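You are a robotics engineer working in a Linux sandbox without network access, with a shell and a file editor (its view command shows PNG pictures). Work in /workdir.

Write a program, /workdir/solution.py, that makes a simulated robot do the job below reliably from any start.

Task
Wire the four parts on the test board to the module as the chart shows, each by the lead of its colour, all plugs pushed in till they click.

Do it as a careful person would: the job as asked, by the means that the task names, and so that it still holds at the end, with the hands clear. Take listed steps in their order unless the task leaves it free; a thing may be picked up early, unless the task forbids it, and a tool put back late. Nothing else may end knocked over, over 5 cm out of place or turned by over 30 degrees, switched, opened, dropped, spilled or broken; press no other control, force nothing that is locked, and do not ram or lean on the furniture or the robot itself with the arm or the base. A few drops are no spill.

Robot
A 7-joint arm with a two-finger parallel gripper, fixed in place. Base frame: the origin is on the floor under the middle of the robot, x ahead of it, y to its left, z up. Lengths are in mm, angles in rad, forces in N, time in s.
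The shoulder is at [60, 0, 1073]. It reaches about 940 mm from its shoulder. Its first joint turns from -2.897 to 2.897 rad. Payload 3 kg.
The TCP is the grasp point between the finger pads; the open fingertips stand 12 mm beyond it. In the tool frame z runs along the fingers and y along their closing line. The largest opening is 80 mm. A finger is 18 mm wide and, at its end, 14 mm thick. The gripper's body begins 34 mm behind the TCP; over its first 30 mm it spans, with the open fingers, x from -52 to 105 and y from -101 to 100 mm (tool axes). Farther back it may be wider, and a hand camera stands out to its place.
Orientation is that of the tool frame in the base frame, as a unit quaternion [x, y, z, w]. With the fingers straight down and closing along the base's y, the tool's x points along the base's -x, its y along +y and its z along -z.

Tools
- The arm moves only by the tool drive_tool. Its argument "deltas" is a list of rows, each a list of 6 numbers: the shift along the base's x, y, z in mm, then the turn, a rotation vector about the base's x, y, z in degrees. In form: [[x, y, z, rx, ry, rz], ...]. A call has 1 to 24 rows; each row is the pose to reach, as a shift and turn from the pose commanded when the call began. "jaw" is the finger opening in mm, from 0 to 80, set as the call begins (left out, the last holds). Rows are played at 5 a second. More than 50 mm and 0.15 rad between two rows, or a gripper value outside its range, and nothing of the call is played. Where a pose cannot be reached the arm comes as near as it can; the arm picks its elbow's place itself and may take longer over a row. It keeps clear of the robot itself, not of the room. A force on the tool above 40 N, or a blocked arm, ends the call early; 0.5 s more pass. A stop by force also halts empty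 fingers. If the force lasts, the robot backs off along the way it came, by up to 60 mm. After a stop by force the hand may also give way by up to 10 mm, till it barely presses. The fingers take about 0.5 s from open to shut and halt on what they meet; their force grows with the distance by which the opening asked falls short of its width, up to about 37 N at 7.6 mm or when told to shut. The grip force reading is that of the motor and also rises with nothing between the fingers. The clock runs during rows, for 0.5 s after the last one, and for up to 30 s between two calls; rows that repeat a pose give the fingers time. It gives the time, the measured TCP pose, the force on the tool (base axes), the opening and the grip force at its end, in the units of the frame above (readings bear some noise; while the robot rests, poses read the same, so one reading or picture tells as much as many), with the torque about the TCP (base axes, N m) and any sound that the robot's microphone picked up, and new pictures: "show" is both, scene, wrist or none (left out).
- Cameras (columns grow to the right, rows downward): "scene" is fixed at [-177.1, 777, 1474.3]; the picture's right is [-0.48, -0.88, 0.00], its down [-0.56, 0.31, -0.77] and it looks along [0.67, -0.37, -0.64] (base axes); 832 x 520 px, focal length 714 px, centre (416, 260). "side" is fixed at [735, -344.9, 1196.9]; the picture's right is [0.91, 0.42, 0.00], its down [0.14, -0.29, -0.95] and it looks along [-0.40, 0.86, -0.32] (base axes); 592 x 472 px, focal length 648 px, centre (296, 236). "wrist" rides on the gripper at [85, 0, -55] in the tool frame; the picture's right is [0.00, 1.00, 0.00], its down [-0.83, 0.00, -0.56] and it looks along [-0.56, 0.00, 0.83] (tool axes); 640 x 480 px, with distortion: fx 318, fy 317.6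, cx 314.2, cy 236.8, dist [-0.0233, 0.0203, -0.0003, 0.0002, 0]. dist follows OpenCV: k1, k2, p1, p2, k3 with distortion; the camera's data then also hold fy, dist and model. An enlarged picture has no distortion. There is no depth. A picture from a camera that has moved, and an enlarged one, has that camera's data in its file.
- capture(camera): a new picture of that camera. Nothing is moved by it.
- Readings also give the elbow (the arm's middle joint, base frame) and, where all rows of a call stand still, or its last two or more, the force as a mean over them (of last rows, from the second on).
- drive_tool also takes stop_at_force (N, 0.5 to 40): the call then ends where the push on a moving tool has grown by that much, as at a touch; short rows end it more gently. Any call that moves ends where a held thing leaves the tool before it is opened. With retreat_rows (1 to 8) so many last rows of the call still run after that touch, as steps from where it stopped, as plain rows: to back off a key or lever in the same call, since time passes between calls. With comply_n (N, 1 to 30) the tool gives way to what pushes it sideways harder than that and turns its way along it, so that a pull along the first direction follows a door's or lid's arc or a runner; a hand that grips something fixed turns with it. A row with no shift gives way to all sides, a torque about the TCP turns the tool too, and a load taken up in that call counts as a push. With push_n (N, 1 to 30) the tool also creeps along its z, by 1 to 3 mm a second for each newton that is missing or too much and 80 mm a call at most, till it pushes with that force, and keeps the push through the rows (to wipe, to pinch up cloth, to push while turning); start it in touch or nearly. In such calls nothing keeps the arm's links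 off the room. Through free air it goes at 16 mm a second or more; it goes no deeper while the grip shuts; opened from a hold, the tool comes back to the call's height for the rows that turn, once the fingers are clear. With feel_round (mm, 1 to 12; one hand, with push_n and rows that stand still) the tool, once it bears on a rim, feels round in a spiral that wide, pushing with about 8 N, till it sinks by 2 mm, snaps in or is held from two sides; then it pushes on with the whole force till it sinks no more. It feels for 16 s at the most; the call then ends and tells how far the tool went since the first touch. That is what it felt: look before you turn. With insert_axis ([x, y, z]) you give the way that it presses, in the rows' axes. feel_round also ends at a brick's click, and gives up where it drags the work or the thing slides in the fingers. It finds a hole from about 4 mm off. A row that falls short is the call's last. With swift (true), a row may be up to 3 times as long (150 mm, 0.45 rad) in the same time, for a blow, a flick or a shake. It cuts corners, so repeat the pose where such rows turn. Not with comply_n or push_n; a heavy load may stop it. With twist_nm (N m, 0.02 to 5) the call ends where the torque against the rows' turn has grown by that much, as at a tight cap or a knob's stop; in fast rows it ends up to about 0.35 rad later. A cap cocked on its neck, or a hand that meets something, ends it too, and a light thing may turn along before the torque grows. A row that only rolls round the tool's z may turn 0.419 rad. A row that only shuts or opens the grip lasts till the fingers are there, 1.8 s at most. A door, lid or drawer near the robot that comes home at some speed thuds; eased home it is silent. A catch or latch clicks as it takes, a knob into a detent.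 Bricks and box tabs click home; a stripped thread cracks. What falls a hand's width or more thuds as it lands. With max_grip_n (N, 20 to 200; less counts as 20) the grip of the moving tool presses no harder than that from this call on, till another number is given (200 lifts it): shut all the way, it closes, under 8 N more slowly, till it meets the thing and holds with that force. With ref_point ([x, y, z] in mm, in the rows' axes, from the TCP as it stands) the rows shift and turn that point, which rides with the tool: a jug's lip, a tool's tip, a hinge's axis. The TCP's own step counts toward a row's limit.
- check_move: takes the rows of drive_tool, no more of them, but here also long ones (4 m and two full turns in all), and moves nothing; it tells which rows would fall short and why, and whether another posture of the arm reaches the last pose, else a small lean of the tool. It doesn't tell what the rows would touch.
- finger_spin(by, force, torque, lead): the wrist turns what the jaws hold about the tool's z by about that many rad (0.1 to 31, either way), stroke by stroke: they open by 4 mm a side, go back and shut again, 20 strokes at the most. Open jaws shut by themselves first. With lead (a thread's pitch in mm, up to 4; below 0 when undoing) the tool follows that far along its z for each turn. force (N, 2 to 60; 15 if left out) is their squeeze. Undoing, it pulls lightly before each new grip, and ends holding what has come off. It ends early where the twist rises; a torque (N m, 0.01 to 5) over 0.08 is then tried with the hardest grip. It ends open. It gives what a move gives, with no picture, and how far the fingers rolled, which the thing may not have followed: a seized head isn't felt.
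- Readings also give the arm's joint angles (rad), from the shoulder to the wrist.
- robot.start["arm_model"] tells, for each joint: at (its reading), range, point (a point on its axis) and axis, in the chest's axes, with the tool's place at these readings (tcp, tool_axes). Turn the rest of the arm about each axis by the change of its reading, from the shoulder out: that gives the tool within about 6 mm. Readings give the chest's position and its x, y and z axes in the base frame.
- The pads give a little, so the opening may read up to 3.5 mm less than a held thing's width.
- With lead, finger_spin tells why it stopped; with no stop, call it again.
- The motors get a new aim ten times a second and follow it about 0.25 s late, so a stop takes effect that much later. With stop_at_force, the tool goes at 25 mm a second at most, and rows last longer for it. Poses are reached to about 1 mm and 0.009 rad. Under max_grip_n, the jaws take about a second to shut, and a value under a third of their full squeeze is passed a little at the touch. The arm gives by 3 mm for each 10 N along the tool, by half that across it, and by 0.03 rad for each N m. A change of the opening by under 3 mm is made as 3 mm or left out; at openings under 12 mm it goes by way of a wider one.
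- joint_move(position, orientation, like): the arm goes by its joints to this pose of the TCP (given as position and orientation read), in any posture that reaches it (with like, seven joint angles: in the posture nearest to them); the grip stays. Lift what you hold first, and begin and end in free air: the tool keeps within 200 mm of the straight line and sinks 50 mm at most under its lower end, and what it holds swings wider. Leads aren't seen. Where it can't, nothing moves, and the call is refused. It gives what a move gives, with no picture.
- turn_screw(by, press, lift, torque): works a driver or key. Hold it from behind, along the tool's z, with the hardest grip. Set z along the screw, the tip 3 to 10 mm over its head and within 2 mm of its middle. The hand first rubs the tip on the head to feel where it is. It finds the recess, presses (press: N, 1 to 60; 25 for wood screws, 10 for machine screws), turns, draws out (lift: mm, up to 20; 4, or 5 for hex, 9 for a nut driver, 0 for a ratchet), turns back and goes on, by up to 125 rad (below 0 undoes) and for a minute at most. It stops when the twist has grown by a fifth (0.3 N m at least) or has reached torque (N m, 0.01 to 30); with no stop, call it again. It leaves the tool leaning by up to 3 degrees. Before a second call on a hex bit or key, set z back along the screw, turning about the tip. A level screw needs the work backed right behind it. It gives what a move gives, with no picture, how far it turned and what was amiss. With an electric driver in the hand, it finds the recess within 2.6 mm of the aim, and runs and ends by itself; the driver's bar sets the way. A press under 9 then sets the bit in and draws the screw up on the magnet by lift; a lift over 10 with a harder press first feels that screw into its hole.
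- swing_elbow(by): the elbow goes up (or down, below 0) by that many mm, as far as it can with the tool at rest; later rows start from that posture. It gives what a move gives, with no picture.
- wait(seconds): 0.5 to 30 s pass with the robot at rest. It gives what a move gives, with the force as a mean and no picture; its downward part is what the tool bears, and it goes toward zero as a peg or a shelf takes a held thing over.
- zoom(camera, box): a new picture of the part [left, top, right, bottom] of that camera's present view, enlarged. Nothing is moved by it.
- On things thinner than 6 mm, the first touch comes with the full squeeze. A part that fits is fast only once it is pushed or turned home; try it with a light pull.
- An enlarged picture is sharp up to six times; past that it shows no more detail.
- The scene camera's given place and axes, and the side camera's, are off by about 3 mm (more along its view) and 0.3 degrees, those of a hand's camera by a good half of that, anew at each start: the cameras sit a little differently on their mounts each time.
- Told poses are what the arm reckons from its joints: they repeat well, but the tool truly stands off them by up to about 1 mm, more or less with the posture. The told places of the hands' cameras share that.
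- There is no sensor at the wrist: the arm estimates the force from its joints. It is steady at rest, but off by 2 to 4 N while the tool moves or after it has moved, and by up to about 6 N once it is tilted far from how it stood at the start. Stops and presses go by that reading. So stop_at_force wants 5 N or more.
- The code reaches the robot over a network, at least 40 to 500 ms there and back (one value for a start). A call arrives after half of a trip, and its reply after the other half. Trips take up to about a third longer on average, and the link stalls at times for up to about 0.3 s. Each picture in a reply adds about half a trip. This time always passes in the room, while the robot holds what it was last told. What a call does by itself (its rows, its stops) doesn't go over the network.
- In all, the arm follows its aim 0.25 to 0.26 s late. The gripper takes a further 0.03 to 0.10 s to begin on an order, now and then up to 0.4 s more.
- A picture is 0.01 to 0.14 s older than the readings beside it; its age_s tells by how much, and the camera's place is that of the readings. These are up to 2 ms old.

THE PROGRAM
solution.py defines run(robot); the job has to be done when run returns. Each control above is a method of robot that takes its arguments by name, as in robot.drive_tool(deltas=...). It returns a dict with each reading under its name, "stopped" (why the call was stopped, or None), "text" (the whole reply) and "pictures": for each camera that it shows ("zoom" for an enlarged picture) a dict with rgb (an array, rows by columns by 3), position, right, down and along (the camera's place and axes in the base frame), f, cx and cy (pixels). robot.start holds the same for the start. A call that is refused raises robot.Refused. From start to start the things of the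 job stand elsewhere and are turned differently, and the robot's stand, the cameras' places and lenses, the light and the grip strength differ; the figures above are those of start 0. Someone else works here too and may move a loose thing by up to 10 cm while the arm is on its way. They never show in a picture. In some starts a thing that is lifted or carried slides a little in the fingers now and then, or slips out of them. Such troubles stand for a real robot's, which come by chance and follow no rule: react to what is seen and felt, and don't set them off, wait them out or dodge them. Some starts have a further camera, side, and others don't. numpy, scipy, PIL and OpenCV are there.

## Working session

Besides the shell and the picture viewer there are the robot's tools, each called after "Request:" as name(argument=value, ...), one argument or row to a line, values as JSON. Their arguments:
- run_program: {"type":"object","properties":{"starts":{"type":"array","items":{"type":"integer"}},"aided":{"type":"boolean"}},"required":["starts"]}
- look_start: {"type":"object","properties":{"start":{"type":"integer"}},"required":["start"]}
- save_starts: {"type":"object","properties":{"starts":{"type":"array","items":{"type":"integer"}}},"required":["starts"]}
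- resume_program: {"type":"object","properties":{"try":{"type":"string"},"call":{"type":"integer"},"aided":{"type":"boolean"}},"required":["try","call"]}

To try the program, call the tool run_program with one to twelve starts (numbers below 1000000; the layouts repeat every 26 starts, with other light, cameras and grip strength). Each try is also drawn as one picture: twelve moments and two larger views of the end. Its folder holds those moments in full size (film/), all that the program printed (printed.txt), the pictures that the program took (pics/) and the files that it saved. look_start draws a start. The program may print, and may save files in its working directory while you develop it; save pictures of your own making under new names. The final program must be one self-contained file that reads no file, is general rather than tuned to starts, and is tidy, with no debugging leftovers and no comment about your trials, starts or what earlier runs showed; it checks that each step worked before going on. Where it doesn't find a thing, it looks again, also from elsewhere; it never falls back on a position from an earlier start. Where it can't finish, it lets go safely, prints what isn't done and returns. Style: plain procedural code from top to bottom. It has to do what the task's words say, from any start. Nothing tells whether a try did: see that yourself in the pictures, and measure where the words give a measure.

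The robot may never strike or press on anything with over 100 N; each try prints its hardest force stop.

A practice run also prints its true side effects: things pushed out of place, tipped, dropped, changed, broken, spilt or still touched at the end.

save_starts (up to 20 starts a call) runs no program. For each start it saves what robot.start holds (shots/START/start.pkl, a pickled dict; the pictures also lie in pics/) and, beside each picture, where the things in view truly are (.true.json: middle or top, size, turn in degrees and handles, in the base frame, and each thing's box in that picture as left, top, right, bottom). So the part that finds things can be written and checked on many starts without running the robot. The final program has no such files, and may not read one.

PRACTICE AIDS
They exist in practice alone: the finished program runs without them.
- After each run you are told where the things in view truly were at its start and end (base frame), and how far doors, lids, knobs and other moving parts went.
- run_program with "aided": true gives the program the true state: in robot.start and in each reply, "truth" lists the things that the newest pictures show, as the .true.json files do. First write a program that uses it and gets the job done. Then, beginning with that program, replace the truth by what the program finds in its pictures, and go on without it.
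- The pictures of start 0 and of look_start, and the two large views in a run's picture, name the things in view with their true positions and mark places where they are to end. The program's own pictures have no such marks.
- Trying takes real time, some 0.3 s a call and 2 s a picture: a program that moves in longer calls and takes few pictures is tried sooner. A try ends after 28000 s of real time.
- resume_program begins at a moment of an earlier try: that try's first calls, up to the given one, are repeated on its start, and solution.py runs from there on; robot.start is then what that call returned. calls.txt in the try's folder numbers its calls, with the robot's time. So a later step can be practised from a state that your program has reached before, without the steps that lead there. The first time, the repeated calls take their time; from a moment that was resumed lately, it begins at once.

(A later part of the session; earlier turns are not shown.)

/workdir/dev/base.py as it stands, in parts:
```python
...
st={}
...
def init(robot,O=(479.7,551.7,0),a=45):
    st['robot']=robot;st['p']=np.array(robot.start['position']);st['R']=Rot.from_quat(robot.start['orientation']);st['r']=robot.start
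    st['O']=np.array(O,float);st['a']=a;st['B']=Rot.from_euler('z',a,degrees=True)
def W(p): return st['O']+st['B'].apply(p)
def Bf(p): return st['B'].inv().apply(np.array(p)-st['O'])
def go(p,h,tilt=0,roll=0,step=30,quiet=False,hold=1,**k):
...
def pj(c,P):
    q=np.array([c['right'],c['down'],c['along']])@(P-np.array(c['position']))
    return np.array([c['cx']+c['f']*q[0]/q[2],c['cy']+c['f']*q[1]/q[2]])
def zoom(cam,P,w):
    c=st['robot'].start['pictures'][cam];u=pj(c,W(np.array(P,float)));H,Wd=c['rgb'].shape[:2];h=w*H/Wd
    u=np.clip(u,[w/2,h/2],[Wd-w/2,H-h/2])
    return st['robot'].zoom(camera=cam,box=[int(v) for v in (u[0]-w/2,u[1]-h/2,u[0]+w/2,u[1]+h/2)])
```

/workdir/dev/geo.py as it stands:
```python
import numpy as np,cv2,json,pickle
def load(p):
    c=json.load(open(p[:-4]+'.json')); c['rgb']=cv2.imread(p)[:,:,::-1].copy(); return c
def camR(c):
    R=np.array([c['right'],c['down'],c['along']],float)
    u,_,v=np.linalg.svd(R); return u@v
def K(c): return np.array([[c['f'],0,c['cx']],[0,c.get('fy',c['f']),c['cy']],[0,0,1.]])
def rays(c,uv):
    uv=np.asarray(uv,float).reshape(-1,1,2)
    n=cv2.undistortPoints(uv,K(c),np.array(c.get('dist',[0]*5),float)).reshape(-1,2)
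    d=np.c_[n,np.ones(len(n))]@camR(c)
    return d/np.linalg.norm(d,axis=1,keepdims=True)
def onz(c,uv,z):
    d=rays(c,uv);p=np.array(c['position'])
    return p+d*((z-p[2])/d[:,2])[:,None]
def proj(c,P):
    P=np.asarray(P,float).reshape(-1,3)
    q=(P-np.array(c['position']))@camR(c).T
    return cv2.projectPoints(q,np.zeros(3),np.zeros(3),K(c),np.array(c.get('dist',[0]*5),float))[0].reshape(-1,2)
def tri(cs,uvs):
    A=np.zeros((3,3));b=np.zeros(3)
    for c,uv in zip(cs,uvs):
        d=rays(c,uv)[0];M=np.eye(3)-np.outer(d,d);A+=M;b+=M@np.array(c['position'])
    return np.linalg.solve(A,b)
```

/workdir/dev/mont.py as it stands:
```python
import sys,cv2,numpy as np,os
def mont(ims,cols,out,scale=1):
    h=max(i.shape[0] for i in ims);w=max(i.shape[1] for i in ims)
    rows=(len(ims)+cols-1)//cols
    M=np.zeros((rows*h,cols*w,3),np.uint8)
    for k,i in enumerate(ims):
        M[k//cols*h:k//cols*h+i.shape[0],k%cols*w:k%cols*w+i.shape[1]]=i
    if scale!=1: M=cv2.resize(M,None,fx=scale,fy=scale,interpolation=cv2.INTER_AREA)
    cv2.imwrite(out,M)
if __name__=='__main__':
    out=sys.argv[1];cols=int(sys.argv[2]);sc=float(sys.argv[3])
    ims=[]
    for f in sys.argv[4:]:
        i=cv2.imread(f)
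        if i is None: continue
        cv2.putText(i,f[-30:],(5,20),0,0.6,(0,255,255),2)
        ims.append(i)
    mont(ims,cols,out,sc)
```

View /workdir/view/a.png

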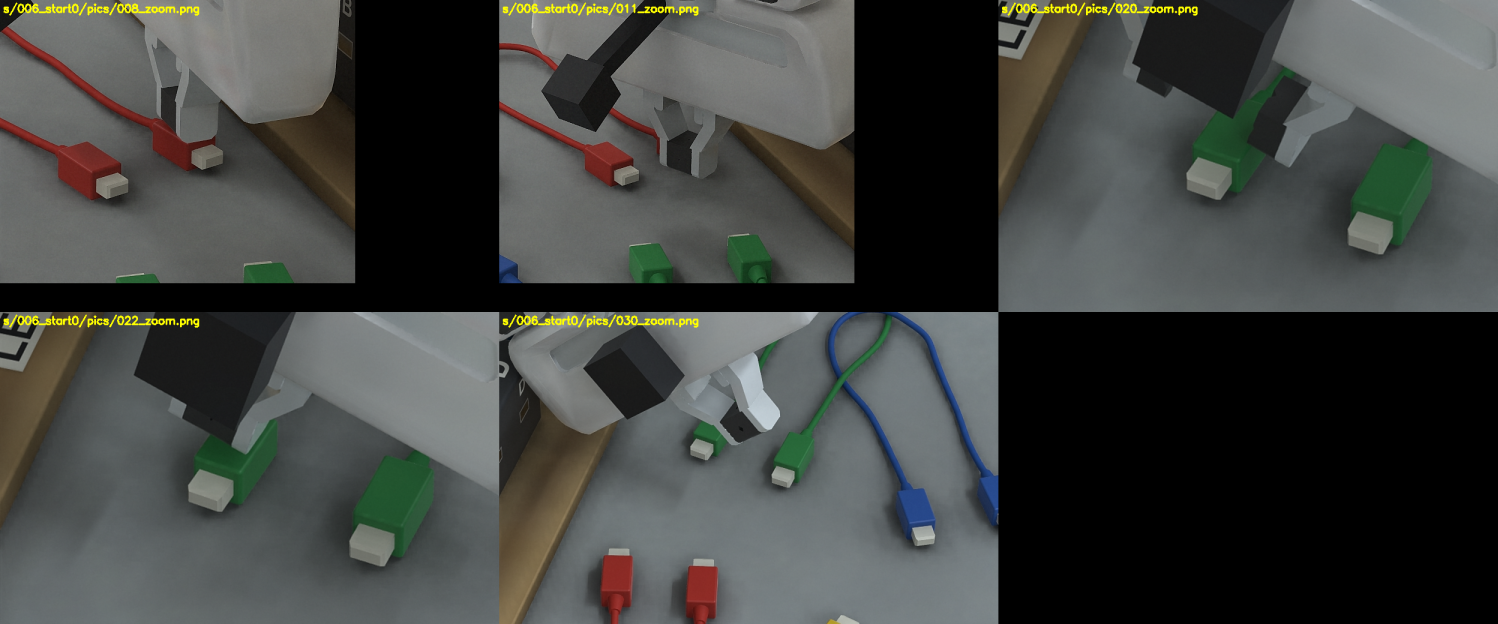

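```bash
cd /workdir; R=runs/006_start0; grep -E '^\[|^    ' $R/printed.txt | cut -c1-150 | sed -n 3,16p
```

```text
[-77.4  19.8 758. ] 0 err [0.1 0.4 8. ] [-0.  -0.1  0. ] F [-1.7  1.3  2. ] gap 0.0 28.4 stopped in row 6: the force on the tool changed by as much as
[-77.4  19.8 764.5] 0 err [ 0.4 -0.1  1.5] [-0.  -0.1  0. ] F [-2.4  3.   4. ] gap 0.0 28.2 None {}
[-92.4 -20.2 764.5] 30 err [ 0.3 -0.9  0.2] [ 0.1 -0.  -0.2] F [1.3 0.5 0.6] gap 0.0 28.1 None {}
    red [([-80.0, 14.0, 747.0], -75.0, 90, [740.0, 754.0]), ([-126.0, 9.0, 747.0], -77.0, 90, [740.0, 754.0])]
    red [([-80.0, 14.0, 747.0], -75.0, 90, [740.0, 754.0]), ([-126.0, 9.0, 747.0], -77.0, 90, [740.0, 754.0])]
    green [([-99.0, -113.0, 747.0], 80.0, 90, [740.0, 754.0]), ([-149.0, -105.0, 747.0], 83.0, 88, [740.0, 755.0])]
[ -96.1 -113.1  775. ] 80.0 err [-0.2  0.4  0. ] [-0.3  0.2 -0.2] F [-1.   1.3 -1.1] gap 28.0 0.1 None {}
[ -96.1 -113.1  750. ] 80.0 err [-0.4 -0.1 18.8] [-0.3  0.2 -0.2] F [-1.1  0.4  0.9] gap 28.0 0.0 stopped in row 5: the force on the tool changed by a
[ -96.1 -113.1  769.8] 80.0 err [0.5 0.3 0. ] [ 0.4 -0.   0.3] F [-2.1 -0.9  1.3] gap 28.0 0.1 None {}
[ -96.1 -113.1  769.8] 80.0 err [0.5 0.3 0. ] [ 0.4 -0.   0.3] F [-2.1 -1.1  1.4] gap 0.0 28.9 None {}
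[ -96.1 -113.1  800. ] 80.0 err [ 0.6 -0.6  0.2] [ 0.4 -0.   0.3] F [-0.1  1.8 -0.2] gap 0.0 28.7 None {}
    green [([-99.0, -113.0, 747.0], 80.0, 90, [740.0, 754.0]), ([-149.0, -105.0, 747.0], 83.0, 88, [740.0, 755.0])]
[-130.  -60.  815.] 80.0 err [-0.1  0.2  0.7] [ 0.1 -0.3  0.2] F [-0.3 -1.3  0.3] gap 0.0 28.4 None {}
    green [([-99.0, -113.0, 747.0], 80.0, 90, [740.0, 754.0]), ([-149.0, -105.0, 747.0], 83.0, 88, [740.0, 755.0])]
```

```bash
cd /workdir; cat > dev/e3.py <<'E'
import json
def run(robot):
    B=BOARDS[min(BOARDS,key=lambda k:np.linalg.norm(np.array(STARTP[k])-np.array(robot.start['position'])))]
    init(robot,(B[0],B[1],0),45)
    rec={}
    def keep(name,r):
        rec[name]={'pic':list(r['pictures'].values())[0],'truth':r.get('truth'),'position':r.get('position'),'orientation':r.get('orientation')}
        return rec[name]['pic']
    def wz(name,c,P,w):
        u=pj(c,W(np.array(P,float)));u=np.clip(u,[w/2,w*.375],[640-w/2,480-w*.375])
        keep(name,robot.zoom(camera='wrist',box=[int(v) for v in (u[0]-w/2,u[1]-w*.375,u[0]+w/2,u[1]+w*.375)]))
    q=dict(quiet=True,step=45)
    keep('over',go([-120,0,1010],0,tilt=-20,show='wrist',**q))
    keep('chart',go([-60,60,990],0,tilt=25,show='wrist',**q))
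    for s in (0,205,-205):
        c=keep(f'board{s}',go([-45,s,845],0,show='wrist',**q))
        wz(f'boardz{s}',c,[-10,s,775],380)
    T=robot.capture(camera='scene')['truth'];T=T['things'] if isinstance(T,dict) else T
    rec['all']=T
    for col in ('red','blue','yellow','green'):
        t=[t for t in T if t['name']==col+' plug'][0];p=Bf(t['centre']);h=(t['yaw']+45+180)%360-180
        a=np.radians(h);f=np.array([np.cos(a),np.sin(a),0]);s=np.array([-f[1],f[0],0])
        for k,(df,ds,z) in enumerate(((55,35,95),(-3,0,60))):
            go(p+f*df+s*ds+Z*z,h,jaw=40,**q)
            c=dict(robot.start['pictures']['wrist']);R=st['R'].as_matrix()
            c.update(position=st['p']+R@[85,0,-55],right=R@[0,1,0],down=R@[-.827,0,-.562],along=R@[-.562,0,.827])
            wz(f'{col}{k}',c,p,200)
        go(p+Z*100,h/2,**q)
    print(robot.check_move(deltas=[[0,0,0,0,0,-100],[0,0,0,0,0,-200],[0,0,0,0,0,-300]]))
    pickle.dump(rec,open('rec.pkl','wb'))
E
python3 - <<'E'
import json,pickle
B=json.load(open('/workdir/dev/boards.json'));S={k:pickle.load(open(f'/workdir/shots/{k}/start.pkl','rb'))['position'] for k in B}
open('/workdir/dev/tab.py','w').write(f'BOARDS={ {k:[round(x,1) for x in v] for k,v in B.items()} }\nSTARTP={S}\n')
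E
cat dev/base.py dev/tab.py dev/e3.py > solution.py
```

```text
(no output)
```

Request:
run_program(
  starts=[4,13,16,19,20,22],
  aided=true,
)

```text
start 4: the program ran to its end; ended at 44 s after 30 calls; force stops 0; side effects: none; picture: runs/007_start4/film.png
truly, at the start (base frame, mm): red lead middle [347.0, 544.0, 744.0]; red plug middle [433.0, 477.0, 747.0], turned -141.0 degrees; red plug middle [394.0, 445.0, 747.0], turned -142.0 degrees; blue lead middle [569.0, 180.0, 743.0]; blue plug middle [492.0, 257.0, 747.0], turned 58.0 degrees; blue plug middle [466.0, 215.0, 747.0], turned 58.0 degrees; yellow lead middle [363.0, 461.0, 743.0]; yellow plug middle [445.0, 389.0, 747.0], turned -147.0 degrees; yellow plug middle [404.0, 360.0, 747.0], turned -145.0 degrees; green lead middle [603.0, 280.0, 743.0]; green plug middle [534.0, 364.0, 747.0], turned 53.0 degrees; green plug middle [504.0, 324.0, 747.0], turned 53.0 degrees
truly, at the end (base frame, mm): red lead middle [347.0, 544.0, 744.0]; red plug middle [433.0, 477.0, 747.0], turned -141.0 degrees; red plug middle [394.0, 445.0, 747.0], turned -142.0 degrees; blue lead middle [569.0, 180.0, 743.0]; blue plug middle [492.0, 257.0, 747.0], turned 58.0 degrees; blue plug middle [466.0, 215.0, 747.0], turned 58.0 degrees; yellow lead middle [363.0, 461.0, 743.0]; yellow plug middle [445.0, 389.0, 747.0], turned -147.0 degrees; yellow plug middle [404.0, 360.0, 747.0], turned -145.0 degrees; green lead middle [603.0, 280.0, 743.0]; green plug middle [534.0, 364.0, 747.0], turned 53.0 degrees; green plug middle [504.0, 324.0, 747.0], turned 53.0 degrees; wiring chart middle [714.0, 711.0, 873.0], turned -44.0 degrees
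{'stopped': None, 'text': 'would fall short: row 3 (row 3: joint 7 at its end (1 is at the shoulder); short by 0.0 mm and 1.431 rad; another posture of the arm reaches the last pose)', 'would fall short': 'row 3 (row 3: joint 7 at its end (1 is at the shoulder); short by 0.0 mm and 1.431 rad; another posture of the arm reaches the last pose)', 'truth': [{'name': 'red lead', 'centre': [347.0, 544.0, 744.0], 'corners': [[322.0, 608.0, 742.0], [288.0, 583.0, 744.0], [381.0, 462.0, 747.0], [420.0, 493.0, 747.0]], 'top_z': 747.0}, {'name': 'red plug', 'centre': [433.0, 477.0, 747.0], 'size': [16.0, 14.0, 44.0], 'yaw': -141.0, 'tilt': 90, 'foot_top_z': [740.0, 754.0]}, {'name': 'red plug', 'centre': [394.0, 445.0, 747.0], 'size': [16.0, 14.0, 44.0], 'yaw': -142.0, 'tilt': 90, 'foot_top_z': [740.0, 754.0]}, {'name': 'blue lead', 'centre': [569.0, 180.0, 743.0], 'corners': [[636.0, 162.0, 742.0], [510.0, 246.0, 747.0], [483.0, 204.0, 747.0], [618.0, 131.0, 742.0]], 'top_z': 747.0}, {'name': 'blue plug', 'centre': [492.0, 257.0, 747.0], 'size': [16.0, 14.0, 44.0], 'yaw': 58.0, 'tilt': 90, 'foot_top_z': [740.0, 754.0]}, {'name': 'blue plug', 'centre': [466.0, 215.0, 747.0], 'size': [16.0, 14.0, 44.0], 'yaw': 58.0, 'tilt': 90, 'foot_top_z': [740.0, 754.0]}, {'name': 'yellow lead', 'centre': [363.0, 461.0, 743.0], 'corners': [[341.0, 527.0, 742.0], [312.0, 507.0, 742.0], [392.0, 377.0, 747.0], [433.0, 407.0, 747.0]], 'top_z': 747.0}, {'name': 'yellow plug', 'centre': [445.0, 389.0, 747.0], 'size': [16.0, 14.0, 44.0], 'yaw': -147.0, 'tilt': 90, 'foot_top_z': [740.0, 754.0]}, {'name': 'yellow plug', 'centre': [404.0, 360.0, 747.0], 'size': [16.0, 14.0, 44.0], 'yaw': -145.0, 'tilt': 90, 'foot_top_z': [740.0, 754.0]}, {'name': 'green lead', 'centre': [603.0, 280.0, 743.0], 'corners': [[668.0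, 267.0, 742.0], [551.0, 351.0, 747.0], [520.0, 312.0, 747.0], [644.0, 227.0, 742.0]], 'top_z': 747.0}, {'name': 'green plug', 'centre': [534.0, 364.0, 747.0], 'size': [16.0, 14.0, 44.0], 'yaw': 53.0, 'tilt': 90, 'foot_top_z': [740.0, 754.0]}, {'name': 'green plug', 'centre': [504.0, 324.0, 747.0], 'size': [16.0, 14.0, 44.0], 'yaw': 53.0, 'tilt': 90, 'foot_top_z': [740.0, 754.0]}, {'name': 'wiring chart', 'centre': [714.0, 711.0, 873.0], 'size': [420.0, 193.0, 265.0], 'yaw': -44.0, 'tilt': 0, 'foot_top_z': [740.0, 1005.0]}], 'pictures': {}}

start 13: the program ran to its end; ended at 53 s after 30 calls; force stops 0; side effects: none; picture: runs/007_start13/film.png
truly, at the start (base frame, mm): red lead middle [393.0, 590.0, 743.0]; red plug middle [474.0, 517.0, 747.0], turned -145.0 degrees; red plug middle [433.0, 488.0, 747.0], turned -145.0 degrees; blue lead middle [635.0, 236.0, 743.0]; blue plug middle [556.0, 311.0, 747.0], turned 59.0 degrees; blue plug middle [531.0, 268.0, 747.0], turned 59.0 degrees; yellow lead middle [333.0, 431.0, 743.0]; yellow plug middle [419.0, 364.0, 747.0], turned -141.0 degrees; yellow plug middle [380.0, 333.0, 747.0], turned -141.0 degrees; green lead middle [577.0, 361.0, 743.0]; green plug middle [517.0, 450.0, 747.0], turned 44.0 degrees; green plug middle [480.0, 415.0, 747.0], turned 44.0 degrees
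truly, at the end (base frame, mm): red lead middle [393.0, 590.0, 743.0]; red plug middle [474.0, 517.0, 747.0], turned -145.0 degrees; red plug middle [433.0, 488.0, 747.0], turned -145.0 degrees; blue lead middle [635.0, 236.0, 743.0]; blue plug middle [556.0, 311.0, 747.0], turned 59.0 degrees; blue plug middle [531.0, 268.0, 747.0], turned 59.0 degrees; yellow lead middle [333.0, 431.0, 743.0]; yellow plug middle [419.0, 364.0, 747.0], turned -141.0 degrees; yellow plug middle [380.0, 333.0, 747.0], turned -141.0 degrees; green lead middle [577.0, 361.0, 743.0]; green plug middle [517.0, 450.0, 747.0], turned 44.0 degrees; green plug middle [480.0, 415.0, 747.0], turned 44.0 degrees; wiring chart middle [806.0, 636.0, 873.0], turned -42.0 degrees
{'stopped': None, 'text': 'would fall short: row 3 (row 3: joint 7 at its end (1 is at the shoulder); short by 0.0 mm and 1.693 rad; another posture of the arm reaches the last pose)', 'would fall short': 'row 3 (row 3: joint 7 at its end (1 is at the shoulder); short by 0.0 mm and 1.693 rad; another posture of the arm reaches the last pose)', 'truth': [{'name': 'red lead', 'centre': [393.0, 590.0, 743.0], 'corners': [[373.0, 656.0, 742.0], [337.0, 633.0, 742.0], [421.0, 506.0, 747.0], [462.0, 534.0, 747.0]], 'top_z': 747.0}, {'name': 'red plug', 'centre': [474.0, 517.0, 747.0], 'size': [16.0, 14.0, 44.0], 'yaw': -145.0, 'tilt': 90, 'foot_top_z': [740.0, 754.0]}, {'name': 'red plug', 'centre': [433.0, 488.0, 747.0], 'size': [16.0, 14.0, 44.0], 'yaw': -145.0, 'tilt': 90, 'foot_top_z': [740.0, 754.0]}, {'name': 'blue lead', 'centre': [635.0, 236.0, 743.0], 'corners': [[702.0, 219.0, 742.0], [574.0, 301.0, 747.0], [549.0, 258.0, 747.0], [685.0, 188.0, 742.0]], 'top_z': 747.0}, {'name': 'blue plug', 'centre': [556.0, 311.0, 747.0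], 'size': [16.0, 14.0, 44.0], 'yaw': 59.0, 'tilt': 90, 'foot_top_z': [740.0, 754.0]}, {'name': 'blue plug', 'centre': [531.0, 268.0, 747.0], 'size': [16.0, 14.0, 44.0], 'yaw': 59.0, 'tilt': 90, 'foot_top_z': [740.0, 754.0]}, {'name': 'yellow lead', 'centre': [333.0, 431.0, 743.0], 'corners': [[308.0, 496.0, 742.0], [280.0, 474.0, 742.0], [367.0, 349.0, 747.0], [406.0, 380.0, 747.0]], 'top_z': 747.0}, {'name': 'yellow plug', 'centre': [419.0, 364.0, 747.0], 'size': [16.0, 14.0, 44.0], 'yaw': -141.0, 'tilt': 90, 'foot_top_z': [740.0, 754.0]}, {'name': 'yellow plug', 'centre': [380.0, 333.0, 747.0], 'size': [16.0, 14.0, 44.0], 'yaw': -141.0, 'tilt': 90, 'foot_top_z': [740.0, 754.0]}, {'name': 'green lead', 'centre': [577.0, 361.0, 743.0], 'corners': [[641.0, 342.0, 742.0], [531.0, 435.0, 747.0], [495.0, 400.0, 747.0], [617.0, 306.0, 742.0]], 'top_z': 747.0}, {'name': 'green plug', 'centre': [517.0, 450.0, 747.0], 'size': [16.0, 14.0, 44.0], 'yaw': 44.0, 'tilt': 90, 'foot_top_z': [740.0, 754.0]}, {'name': 'green plug', 'centre': [480.0, 415.0, 747.0], 'size': [16.0, 14.0, 44.0], 'yaw': 44.0, 'tilt': 90, 'foot_top_z': [740.0, 754.0]}, {'name': 'wiring chart', 'centre': [806.0, 636.0, 873.0], 'size': [420.0, 193.0, 265.0], 'yaw': -42.0, 'tilt': 0, 'foot_top_z': [740.0, 1005.0]}], 'pictures': {}}

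start 16: the program ran to its end; ended at 53 s after 30 calls; force stops 0; side effects: none; picture: runs/007_start16/film.png
truly, at the start (base frame, mm): red lead middle [413.0, 561.0, 743.0]; red plug middle [486.0, 480.0, 747.0], turned -151.0 degrees; red plug middle [443.0, 456.0, 747.0], turned -151.0 degrees; blue lead middle [567.0, 260.0, 743.0]; blue plug middle [483.0, 330.0, 747.0], turned 63.0 degrees; blue plug middle [461.0, 286.0, 747.0], turned 63.0 degrees; yellow lead middle [289.0, 376.0, 743.0]; yellow plug middle [398.0, 373.0, 747.0], turned -105.0 degrees; yellow plug middle [385.0, 325.0, 747.0], turned -105.0 degrees; green lead middle [628.0, 351.0, 743.0]; green plug middle [558.0, 435.0, 747.0], turned 53.0 degrees; green plug middle [528.0, 395.0, 747.0], turned 53.0 degrees
truly, at the end (base frame, mm): red lead middle [413.0, 561.0, 743.0]; red plug middle [486.0, 480.0, 747.0], turned -151.0 degrees; red plug middle [443.0, 456.0, 747.0], turned -151.0 degrees; blue lead middle [567.0, 260.0, 743.0]; blue plug middle [483.0, 330.0, 747.0], turned 63.0 degrees; blue plug middle [461.0, 286.0, 747.0], turned 63.0 degrees; yellow lead middle [289.0, 376.0, 743.0]; yellow plug middle [398.0, 373.0, 747.0], turned -105.0 degrees; yellow plug middle [385.0, 325.0, 747.0], turned -105.0 degrees; green lead middle [628.0, 351.0, 743.0]; green plug middle [558.0, 435.0, 747.0], turned 53.0 degrees; green plug middle [528.0, 395.0, 747.0], turned 53.0 degrees; wiring chart middle [866.0, 591.0, 873.0], turned -43.0 degrees
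{'stopped': None, 'text': 'would fall short: row 3 (row 3: joint 7 at its end (1 is at the shoulder); short by 0.0 mm and 1.571 rad; another posture of the arm reaches the last pose)', 'would fall short': 'row 3 (row 3: joint 7 at its end (1 is at the shoulder); short by 0.0 mm and 1.571 rad; another posture of the arm reaches the last pose)', 'truth': [{'name': 'red lead', 'centre': [413.0, 561.0, 743.0], 'corners': [[399.0, 628.0, 742.0], [362.0, 610.0, 742.0], [432.0, 474.0, 747.0], [476.0, 498.0, 747.0]], 'top_z': 747.0}, {'name': 'red plug', 'centre': [486.0, 480.0, 747.0], 'size': [16.0, 14.0, 44.0], 'yaw': -151.0, 'tilt': 90, 'foot_top_z': [740.0, 754.0]}, {'name': 'red plug', 'centre': [443.0, 456.0, 747.0], 'size': [16.0, 14.0, 44.0], 'yaw': -151.0, 'tilt': 90, 'foot_top_z': [740.0, 754.0]}, {'name': 'blue lead', 'centre': [567.0, 260.0, 743.0], 'corners': [[635.0, 248.0, 742.0], [502.0, 321.0, 747.0], [479.0, 276.0, 747.0], [620.0, 216.0, 742.0]], 'top_z': 747.0}, {'name': 'blue plug', 'centre': [483.0, 330.0, 747.0], 'size': [16.0, 14.0, 44.0], 'yaw': 63.0, 'tilt': 90, 'foot_top_z': [740.0, 754.0]}, {'name': 'blue plug', 'centre': [461.0, 286.0, 747.0], 'size': [16.0, 14.0, 44.0], 'yaw': 63.0, 'tilt': 90, 'foot_top_z': [740.0, 754.0]}, {'name': 'yellow lead', 'centre': [289.0, 376.0, 743.0], 'corners': [[377.0, 378.0, 747.0], [230.0, 414.0, 742.0], [220.0, 379.0, 742.0], [364.0, 330.0, 747.0]], 'top_z': 747.0}, {'name': 'yellow plug', 'centre': [398.0, 373.0, 747.0], 'size': [16.0, 14.0, 44.0], 'yaw': -105.0, 'tilt': 90, 'foot_top_z': [740.0, 754.0]}, {'name': 'yellow plug', 'centre': [385.0, 325.0, 747.0], 'size': [16.0, 14.0, 44.0], 'yaw': -105.0, 'tilt': 90, 'foot_top_z': [740.0, 754.0]}, {'name': 'green lead', 'centre': [628.0, 351.0, 743.0], 'corners': [[692.0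, 338.0, 742.0], [575.0, 423.0, 747.0], [545.0, 383.0, 747.0], [668.0, 298.0, 742.0]], 'top_z': 747.0}, {'name': 'green plug', 'centre': [558.0, 435.0, 747.0], 'size': [16.0, 14.0, 44.0], 'yaw': 53.0, 'tilt': 90, 'foot_top_z': [740.0, 754.0]}, {'name': 'green plug', 'centre': [528.0, 395.0, 747.0], 'size': [16.0, 14.0, 44.0], 'yaw': 53.0, 'tilt': 90, 'foot_top_z': [740.0, 754.0]}, {'name': 'wiring chart', 'centre': [866.0, 591.0, 873.0], 'size': [420.0, 193.0, 265.0], 'yaw': -43.0, 'tilt': 0, 'foot_top_z': [740.0, 1005.0]}], 'pictures': {}}

start 19: the program ran to its end; ended at 45 s after 30 calls; force stops 0; side effects: none; picture: runs/007_start19/film.png
truly, at the start (base frame, mm): red lead middle [314.0, 671.0, 743.0]; red plug middle [392.0, 595.0, 747.0], turned -147.0 degrees; red plug middle [350.0, 568.0, 747.0], turned -147.0 degrees; blue lead middle [485.0, 368.0, 743.0]; blue plug middle [413.0, 450.0, 747.0], turned 52.0 degrees; blue plug middle [384.0, 408.0, 747.0], turned 54.0 degrees; yellow lead middle [245.0, 586.0, 743.0]; yellow plug middle [325.0, 512.0, 747.0], turned -146.0 degrees; yellow plug middle [284.0, 484.0, 747.0], turned -146.0 degrees; green lead middle [515.0, 381.0, 745.0]; green plug middle [499.0, 487.0, 747.0], turned 20.0 degrees; green plug middle [452.0, 472.0, 747.0], turned 24.0 degrees
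truly, at the end (base frame, mm): red lead middle [314.0, 671.0, 743.0]; red plug middle [392.0, 595.0, 747.0], turned -147.0 degrees; red plug middle [350.0, 568.0, 747.0], turned -147.0 degrees; blue lead middle [485.0, 368.0, 743.0]; blue plug middle [413.0, 450.0, 747.0], turned 52.0 degrees; blue plug middle [384.0, 408.0, 747.0], turned 54.0 degrees; yellow lead middle [245.0, 586.0, 743.0]; yellow plug middle [325.0, 512.0, 747.0], turned -146.0 degrees; yellow plug middle [284.0, 484.0, 747.0], turned -146.0 degrees; green lead middle [515.0, 381.0, 745.0]; green plug middle [499.0, 487.0, 747.0], turned 20.0 degrees; green plug middle [452.0, 472.0, 747.0], turned 24.0 degrees; wiring chart middle [621.0, 801.0, 873.0], turned -41.0 degrees
{'stopped': None, 'text': 'would fall short: row 2, 3 (row 2: joint 7 at its end (1 is at the shoulder); short by 0.0 mm and 0.227 rad; another posture of the arm reaches the last pose)', 'would fall short': 'row 2, 3 (row 2: joint 7 at its end (1 is at the shoulder); short by 0.0 mm and 0.227 rad; another posture of the arm reaches the last pose)', 'truth': [{'name': 'red lead', 'centre': [314.0, 671.0, 743.0], 'corners': [[296.0, 737.0, 742.0], [260.0, 716.0, 742.0], [339.0, 586.0, 747.0], [381.0, 612.0, 747.0]], 'top_z': 747.0}, {'name': 'red plug', 'centre': [392.0, 595.0, 747.0], 'size': [16.0, 14.0, 44.0], 'yaw': -147.0, 'tilt': 90, 'foot_top_z': [740.0, 754.0]}, {'name': 'red plug', 'centre': [350.0, 568.0, 747.0], 'size': [16.0, 14.0, 44.0], 'yaw': -147.0, 'tilt': 90, 'foot_top_z': [740.0, 754.0]}, {'name': 'blue lead', 'centre': [485.0, 368.0, 743.0], 'corners': [[551.0, 347.0, 742.0], [429.0, 437.0, 747.0], [401.0, 396.0, 747.0], [531.0, 317.0, 742.0]], 'top_z': 747.0}, {'name': 'blue plug', 'centre': [413.0, 450.0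, 747.0], 'size': [16.0, 14.0, 44.0], 'yaw': 52.0, 'tilt': 90, 'foot_top_z': [740.0, 754.0]}, {'name': 'blue plug', 'centre': [384.0, 408.0, 747.0], 'size': [16.0, 14.0, 44.0], 'yaw': 54.0, 'tilt': 90, 'foot_top_z': [740.0, 754.0]}, {'name': 'yellow lead', 'centre': [245.0, 586.0, 743.0], 'corners': [[225.0, 653.0, 742.0], [195.0, 633.0, 742.0], [272.0, 501.0, 747.0], [313.0, 529.0, 747.0]], 'top_z': 747.0}, {'name': 'yellow plug', 'centre': [325.0, 512.0, 747.0], 'size': [16.0, 14.0, 44.0], 'yaw': -146.0, 'tilt': 90, 'foot_top_z': [740.0, 754.0]}, {'name': 'yellow plug', 'centre': [284.0, 484.0, 747.0], 'size': [16.0, 14.0, 44.0], 'yaw': -146.0, 'tilt': 90, 'foot_top_z': [740.0, 754.0]}, {'name': 'green lead', 'centre': [515.0, 381.0, 745.0], 'corners': [[506.0, 467.0, 747.0], [461.0, 453.0, 748.0], [526.0, 313.0, 746.0], [563.0, 335.0, 742.0]], 'top_z': 748.0}, {'name': 'green plug', 'centre': [499.0, 487.0, 747.0], 'size': [16.0, 14.0, 44.0], 'yaw': 20.0, 'tilt': 90, 'foot_top_z': [740.0, 754.0]}, {'name': 'green plug', 'centre': [452.0, 472.0, 747.0], 'size': [16.0, 14.0, 44.0], 'yaw': 24.0, 'tilt': 89, 'foot_top_z': [740.0, 755.0]}, {'name': 'wiring chart', 'centre': [621.0, 801.0, 873.0], 'size': [420.0, 193.0, 265.0], 'yaw': -41.0, 'tilt': 0, 'foot_top_z': [740.0, 1005.0]}], 'pictures': {}}

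start 20: the program ran to its end; ended at 47 s after 30 calls; force stops 0; side effects: none; picture: runs/007_start20/film.png
truly, at the start (base frame, mm): red lead middle [373.0, 521.0, 743.0]; red plug middle [455.0, 449.0, 747.0], turned -144.0 degrees; red plug middle [415.0, 420.0, 747.0], turned -144.0 degrees; blue lead middle [557.0, 169.0, 743.0]; blue plug middle [488.0, 253.0, 747.0], turned 52.0 degrees; blue plug middle [457.0, 214.0, 747.0], turned 52.0 degrees; yellow lead middle [404.0, 396.0, 743.0]; yellow plug middle [506.0, 392.0, 747.0], turned -160.0 degrees; yellow plug middle [459.0, 375.0, 747.0], turned -160.0 degrees; green lead middle [640.0, 263.0, 743.0]; green plug middle [574.0, 354.0, 747.0], turned 57.0 degrees; green plug middle [547.0, 312.0, 747.0], turned 57.0 degrees
truly, at the end (base frame, mm): red lead middle [373.0, 521.0, 743.0]; red plug middle [455.0, 449.0, 747.0], turned -144.0 degrees; red plug middle [415.0, 420.0, 747.0], turned -144.0 degrees; blue lead middle [557.0, 169.0, 743.0]; blue plug middle [488.0, 253.0, 747.0], turned 52.0 degrees; blue plug middle [457.0, 214.0, 747.0], turned 52.0 degrees; yellow lead middle [404.0, 396.0, 743.0]; yellow plug middle [506.0, 392.0, 747.0], turned -160.0 degrees; yellow plug middle [459.0, 375.0, 747.0], turned -160.0 degrees; green lead middle [640.0, 263.0, 743.0]; green plug middle [574.0, 354.0, 747.0], turned 57.0 degrees; green plug middle [547.0, 312.0, 747.0], turned 57.0 degrees; wiring chart middle [789.0, 607.0, 873.0], turned -40.0 degrees
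{'stopped': None, 'text': 'would fall short: row 3 (row 3: joint 7 at its end (1 is at the shoulder); short by 0.0 mm and 1.379 rad; another posture of the arm reaches the last pose)', 'would fall short': 'row 3 (row 3: joint 7 at its end (1 is at the shoulder); short by 0.0 mm and 1.379 rad; another posture of the arm reaches the last pose)', 'truth': [{'name': 'red lead', 'centre': [373.0, 521.0, 743.0], 'corners': [[350.0, 586.0, 742.0], [316.0, 563.0, 742.0], [402.0, 437.0, 747.0], [443.0, 466.0, 747.0]], 'top_z': 747.0}, {'name': 'red plug', 'centre': [455.0, 449.0, 747.0], 'size': [16.0, 14.0, 44.0], 'yaw': -144.0, 'tilt': 90, 'foot_top_z': [740.0, 754.0]}, {'name': 'red plug', 'centre': [415.0, 420.0, 747.0], 'size': [16.0, 14.0, 44.0], 'yaw': -144.0, 'tilt': 90, 'foot_top_z': [740.0, 754.0]}, {'name': 'blue lead', 'centre': [557.0, 169.0, 743.0], 'corners': [[622.0, 144.0, 742.0], [505.0, 240.0, 747.0], [474.0, 201.0, 747.0], [601.0, 115.0, 742.0]], 'top_z': 747.0}, {'name': 'blue plug', 'centre': [488.0, 253.0, 747.0], 'size': [16.0, 14.0, 44.0], 'yaw': 52.0, 'tilt': 90, 'foot_top_z': [740.0, 754.0]}, {'name': 'blue plug', 'centre': [457.0, 214.0, 747.0], 'size': [16.0, 14.0, 44.0], 'yaw': 52.0, 'tilt': 90, 'foot_top_z': [740.0, 754.0]}, {'name': 'yellow lead', 'centre': [404.0, 396.0, 743.0], 'corners': [[486.0, 426.0, 745.0], [333.0, 390.0, 742.0], [351.0, 356.0, 742.0], [498.0, 412.0, 747.0]], 'top_z': 747.0}, {'name': 'yellow plug', 'centre': [506.0, 392.0, 747.0], 'size': [16.0, 14.0, 44.0], 'yaw': -160.0, 'tilt': 90, 'foot_top_z': [740.0, 754.0]}, {'name': 'yellow plug', 'centre': [459.0, 375.0, 747.0], 'size': [16.0, 14.0, 44.0], 'yaw': -160.0, 'tilt': 90, 'foot_top_z': [740.0, 754.0]}, {'name': 'green lead', 'centre': [640.0, 263.0, 743.0], 'corners': [[699.0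, 239.0, 742.0], [592.0, 342.0, 747.0], [565.0, 300.0, 747.0], [670.0, 203.0, 742.0]], 'top_z': 747.0}, {'name': 'green plug', 'centre': [574.0, 354.0, 747.0], 'size': [16.0, 14.0, 44.0], 'yaw': 57.0, 'tilt': 90, 'foot_top_z': [740.0, 754.0]}, {'name': 'green plug', 'centre': [547.0, 312.0, 747.0], 'size': [16.0, 14.0, 44.0], 'yaw': 57.0, 'tilt': 90, 'foot_top_z': [740.0, 754.0]}, {'name': 'wiring chart', 'centre': [789.0, 607.0, 873.0], 'size': [420.0, 193.0, 265.0], 'yaw': -40.0, 'tilt': 0, 'foot_top_z': [740.0, 1005.0]}], 'pictures': {}}

start 22: the program ran to its end; ended at 51 s after 30 calls; force stops 0; side effects: none; picture: runs/007_start22/film.png
truly, at the start (base frame, mm): red lead middle [374.0, 609.0, 743.0]; red plug middle [463.0, 546.0, 747.0], turned -139.0 degrees; red plug middle [426.0, 512.0, 747.0], turned -139.0 degrees; blue lead middle [537.0, 263.0, 743.0]; blue plug middle [465.0, 344.0, 747.0], turned 54.0 degrees; blue plug middle [436.0, 304.0, 747.0], turned 54.0 degrees; yellow lead middle [341.0, 467.0, 743.0]; yellow plug middle [415.0, 387.0, 747.0], turned -150.0 degrees; yellow plug middle [372.0, 363.0, 747.0], turned -150.0 degrees; green lead middle [613.0, 351.0, 743.0]; green plug middle [533.0, 429.0, 747.0], turned 67.0 degrees; green plug middle [513.0, 382.0, 747.0], turned 67.0 degrees
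truly, at the end (base frame, mm): red lead middle [374.0, 609.0, 743.0]; red plug middle [463.0, 546.0, 747.0], turned -139.0 degrees; red plug middle [426.0, 512.0, 747.0], turned -139.0 degrees; blue lead middle [537.0, 263.0, 743.0]; blue plug middle [465.0, 344.0, 747.0], turned 54.0 degrees; blue plug middle [436.0, 304.0, 747.0], turned 54.0 degrees; yellow lead middle [341.0, 467.0, 743.0]; yellow plug middle [415.0, 387.0, 747.0], turned -150.0 degrees; yellow plug middle [372.0, 363.0, 747.0], turned -150.0 degrees; green lead middle [613.0, 351.0, 743.0]; green plug middle [533.0, 429.0, 747.0], turned 67.0 degrees; green plug middle [513.0, 382.0, 747.0], turned 67.0 degrees; wiring chart middle [758.0, 687.0, 873.0], turned -38.0 degrees
{'stopped': None, 'text': 'would fall short: row 3 (row 3: joint 7 at its end (1 is at the shoulder); short by 0.0 mm and 1.449 rad; another posture of the arm reaches the last pose)', 'would fall short': 'row 3 (row 3: joint 7 at its end (1 is at the shoulder); short by 0.0 mm and 1.449 rad; another posture of the arm reaches the last pose)', 'truth': [{'name': 'red lead', 'centre': [374.0, 609.0, 743.0], 'corners': [[346.0, 671.0, 742.0], [313.0, 645.0, 742.0], [412.0, 528.0, 747.0], [449.0, 561.0, 747.0]], 'top_z': 747.0}, {'name': 'red plug', 'centre': [463.0, 546.0, 747.0], 'size': [16.0, 14.0, 44.0], 'yaw': -139.0, 'tilt': 90, 'foot_top_z': [740.0, 754.0]}, {'name': 'red plug', 'centre': [426.0, 512.0, 747.0], 'size': [16.0, 14.0, 44.0], 'yaw': -139.0, 'tilt': 90, 'foot_top_z': [740.0, 754.0]}, {'name': 'blue lead', 'centre': [537.0, 263.0, 743.0], 'corners': [[602.0, 240.0, 742.0], [482.0, 332.0, 747.0], [453.0, 291.0, 747.0], [582.0, 210.0, 742.0]], 'top_z': 747.0}, {'name': 'blue plug', 'centre': [465.0, 344.0, 747.0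], 'size': [16.0, 14.0, 44.0], 'yaw': 54.0, 'tilt': 90, 'foot_top_z': [740.0, 754.0]}, {'name': 'blue plug', 'centre': [436.0, 304.0, 747.0], 'size': [16.0, 14.0, 44.0], 'yaw': 54.0, 'tilt': 90, 'foot_top_z': [740.0, 754.0]}, {'name': 'yellow lead', 'centre': [341.0, 467.0, 743.0], 'corners': [[326.0, 535.0, 742.0], [295.0, 518.0, 742.0], [362.0, 381.0, 747.0], [405.0, 406.0, 747.0]], 'top_z': 747.0}, {'name': 'yellow plug', 'centre': [415.0, 387.0, 747.0], 'size': [16.0, 14.0, 44.0], 'yaw': -150.0, 'tilt': 90, 'foot_top_z': [740.0, 754.0]}, {'name': 'yellow plug', 'centre': [372.0, 363.0, 747.0], 'size': [16.0, 14.0, 44.0], 'yaw': -150.0, 'tilt': 90, 'foot_top_z': [740.0, 754.0]}, {'name': 'green lead', 'centre': [613.0, 351.0, 743.0], 'corners': [[675.0, 338.0, 742.0], [552.0, 421.0, 747.0], [533.0, 374.0, 747.0], [654.0, 297.0, 742.0]], 'top_z': 747.0}, {'name': 'green plug', 'centre': [533.0, 429.0, 747.0], 'size': [16.0, 14.0, 44.0], 'yaw': 67.0, 'tilt': 90, 'foot_top_z': [740.0, 754.0]}, {'name': 'green plug', 'centre': [513.0, 382.0, 747.0], 'size': [16.0, 14.0, 44.0], 'yaw': 67.0, 'tilt': 90, 'foot_top_z': [740.0, 754.0]}, {'name': 'wiring chart', 'centre': [758.0, 687.0, 873.0], 'size': [420.0, 193.0, 265.0], 'yaw': -38.0, 'tilt': 0, 'foot_top_z': [740.0, 1005.0]}], 'pictures': {}}
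```

```bash
cd /workdir; ls runs; ls runs/*start4
```

```text
003_start0
004_start0
005_start0
006_start0
007_start13
007_start16
007_start19
007_start20
007_start22
007_start4
calls.txt
film
film.png
pics
printed.txt
rec.pkl
solution.py
```

```bash
cd /workdir
python3 - <<'E'
import sys;sys.path.insert(0,'/workdir/dev')
from geo import *
from mont import mont
R={s:pickle.load(open(f'/workdir/runs/007_start{s}/rec.pkl','rb')) for s in (4,13,16,19,20,22)}
g=lambda s,k:R[s][k]['pic']['rgb'][:,:,::-1]
mont([g(4,'over'),g(20,'over'),g(19,'chart'),g(13,'boardz0'),g(22,'boardz205'),g(4,'red0'),g(20,'yellow0'),g(16,'yellow1'),g(19,'blue1')],3,'/workdir/view/a.png',.75)
E
```

```text
(no output)
```

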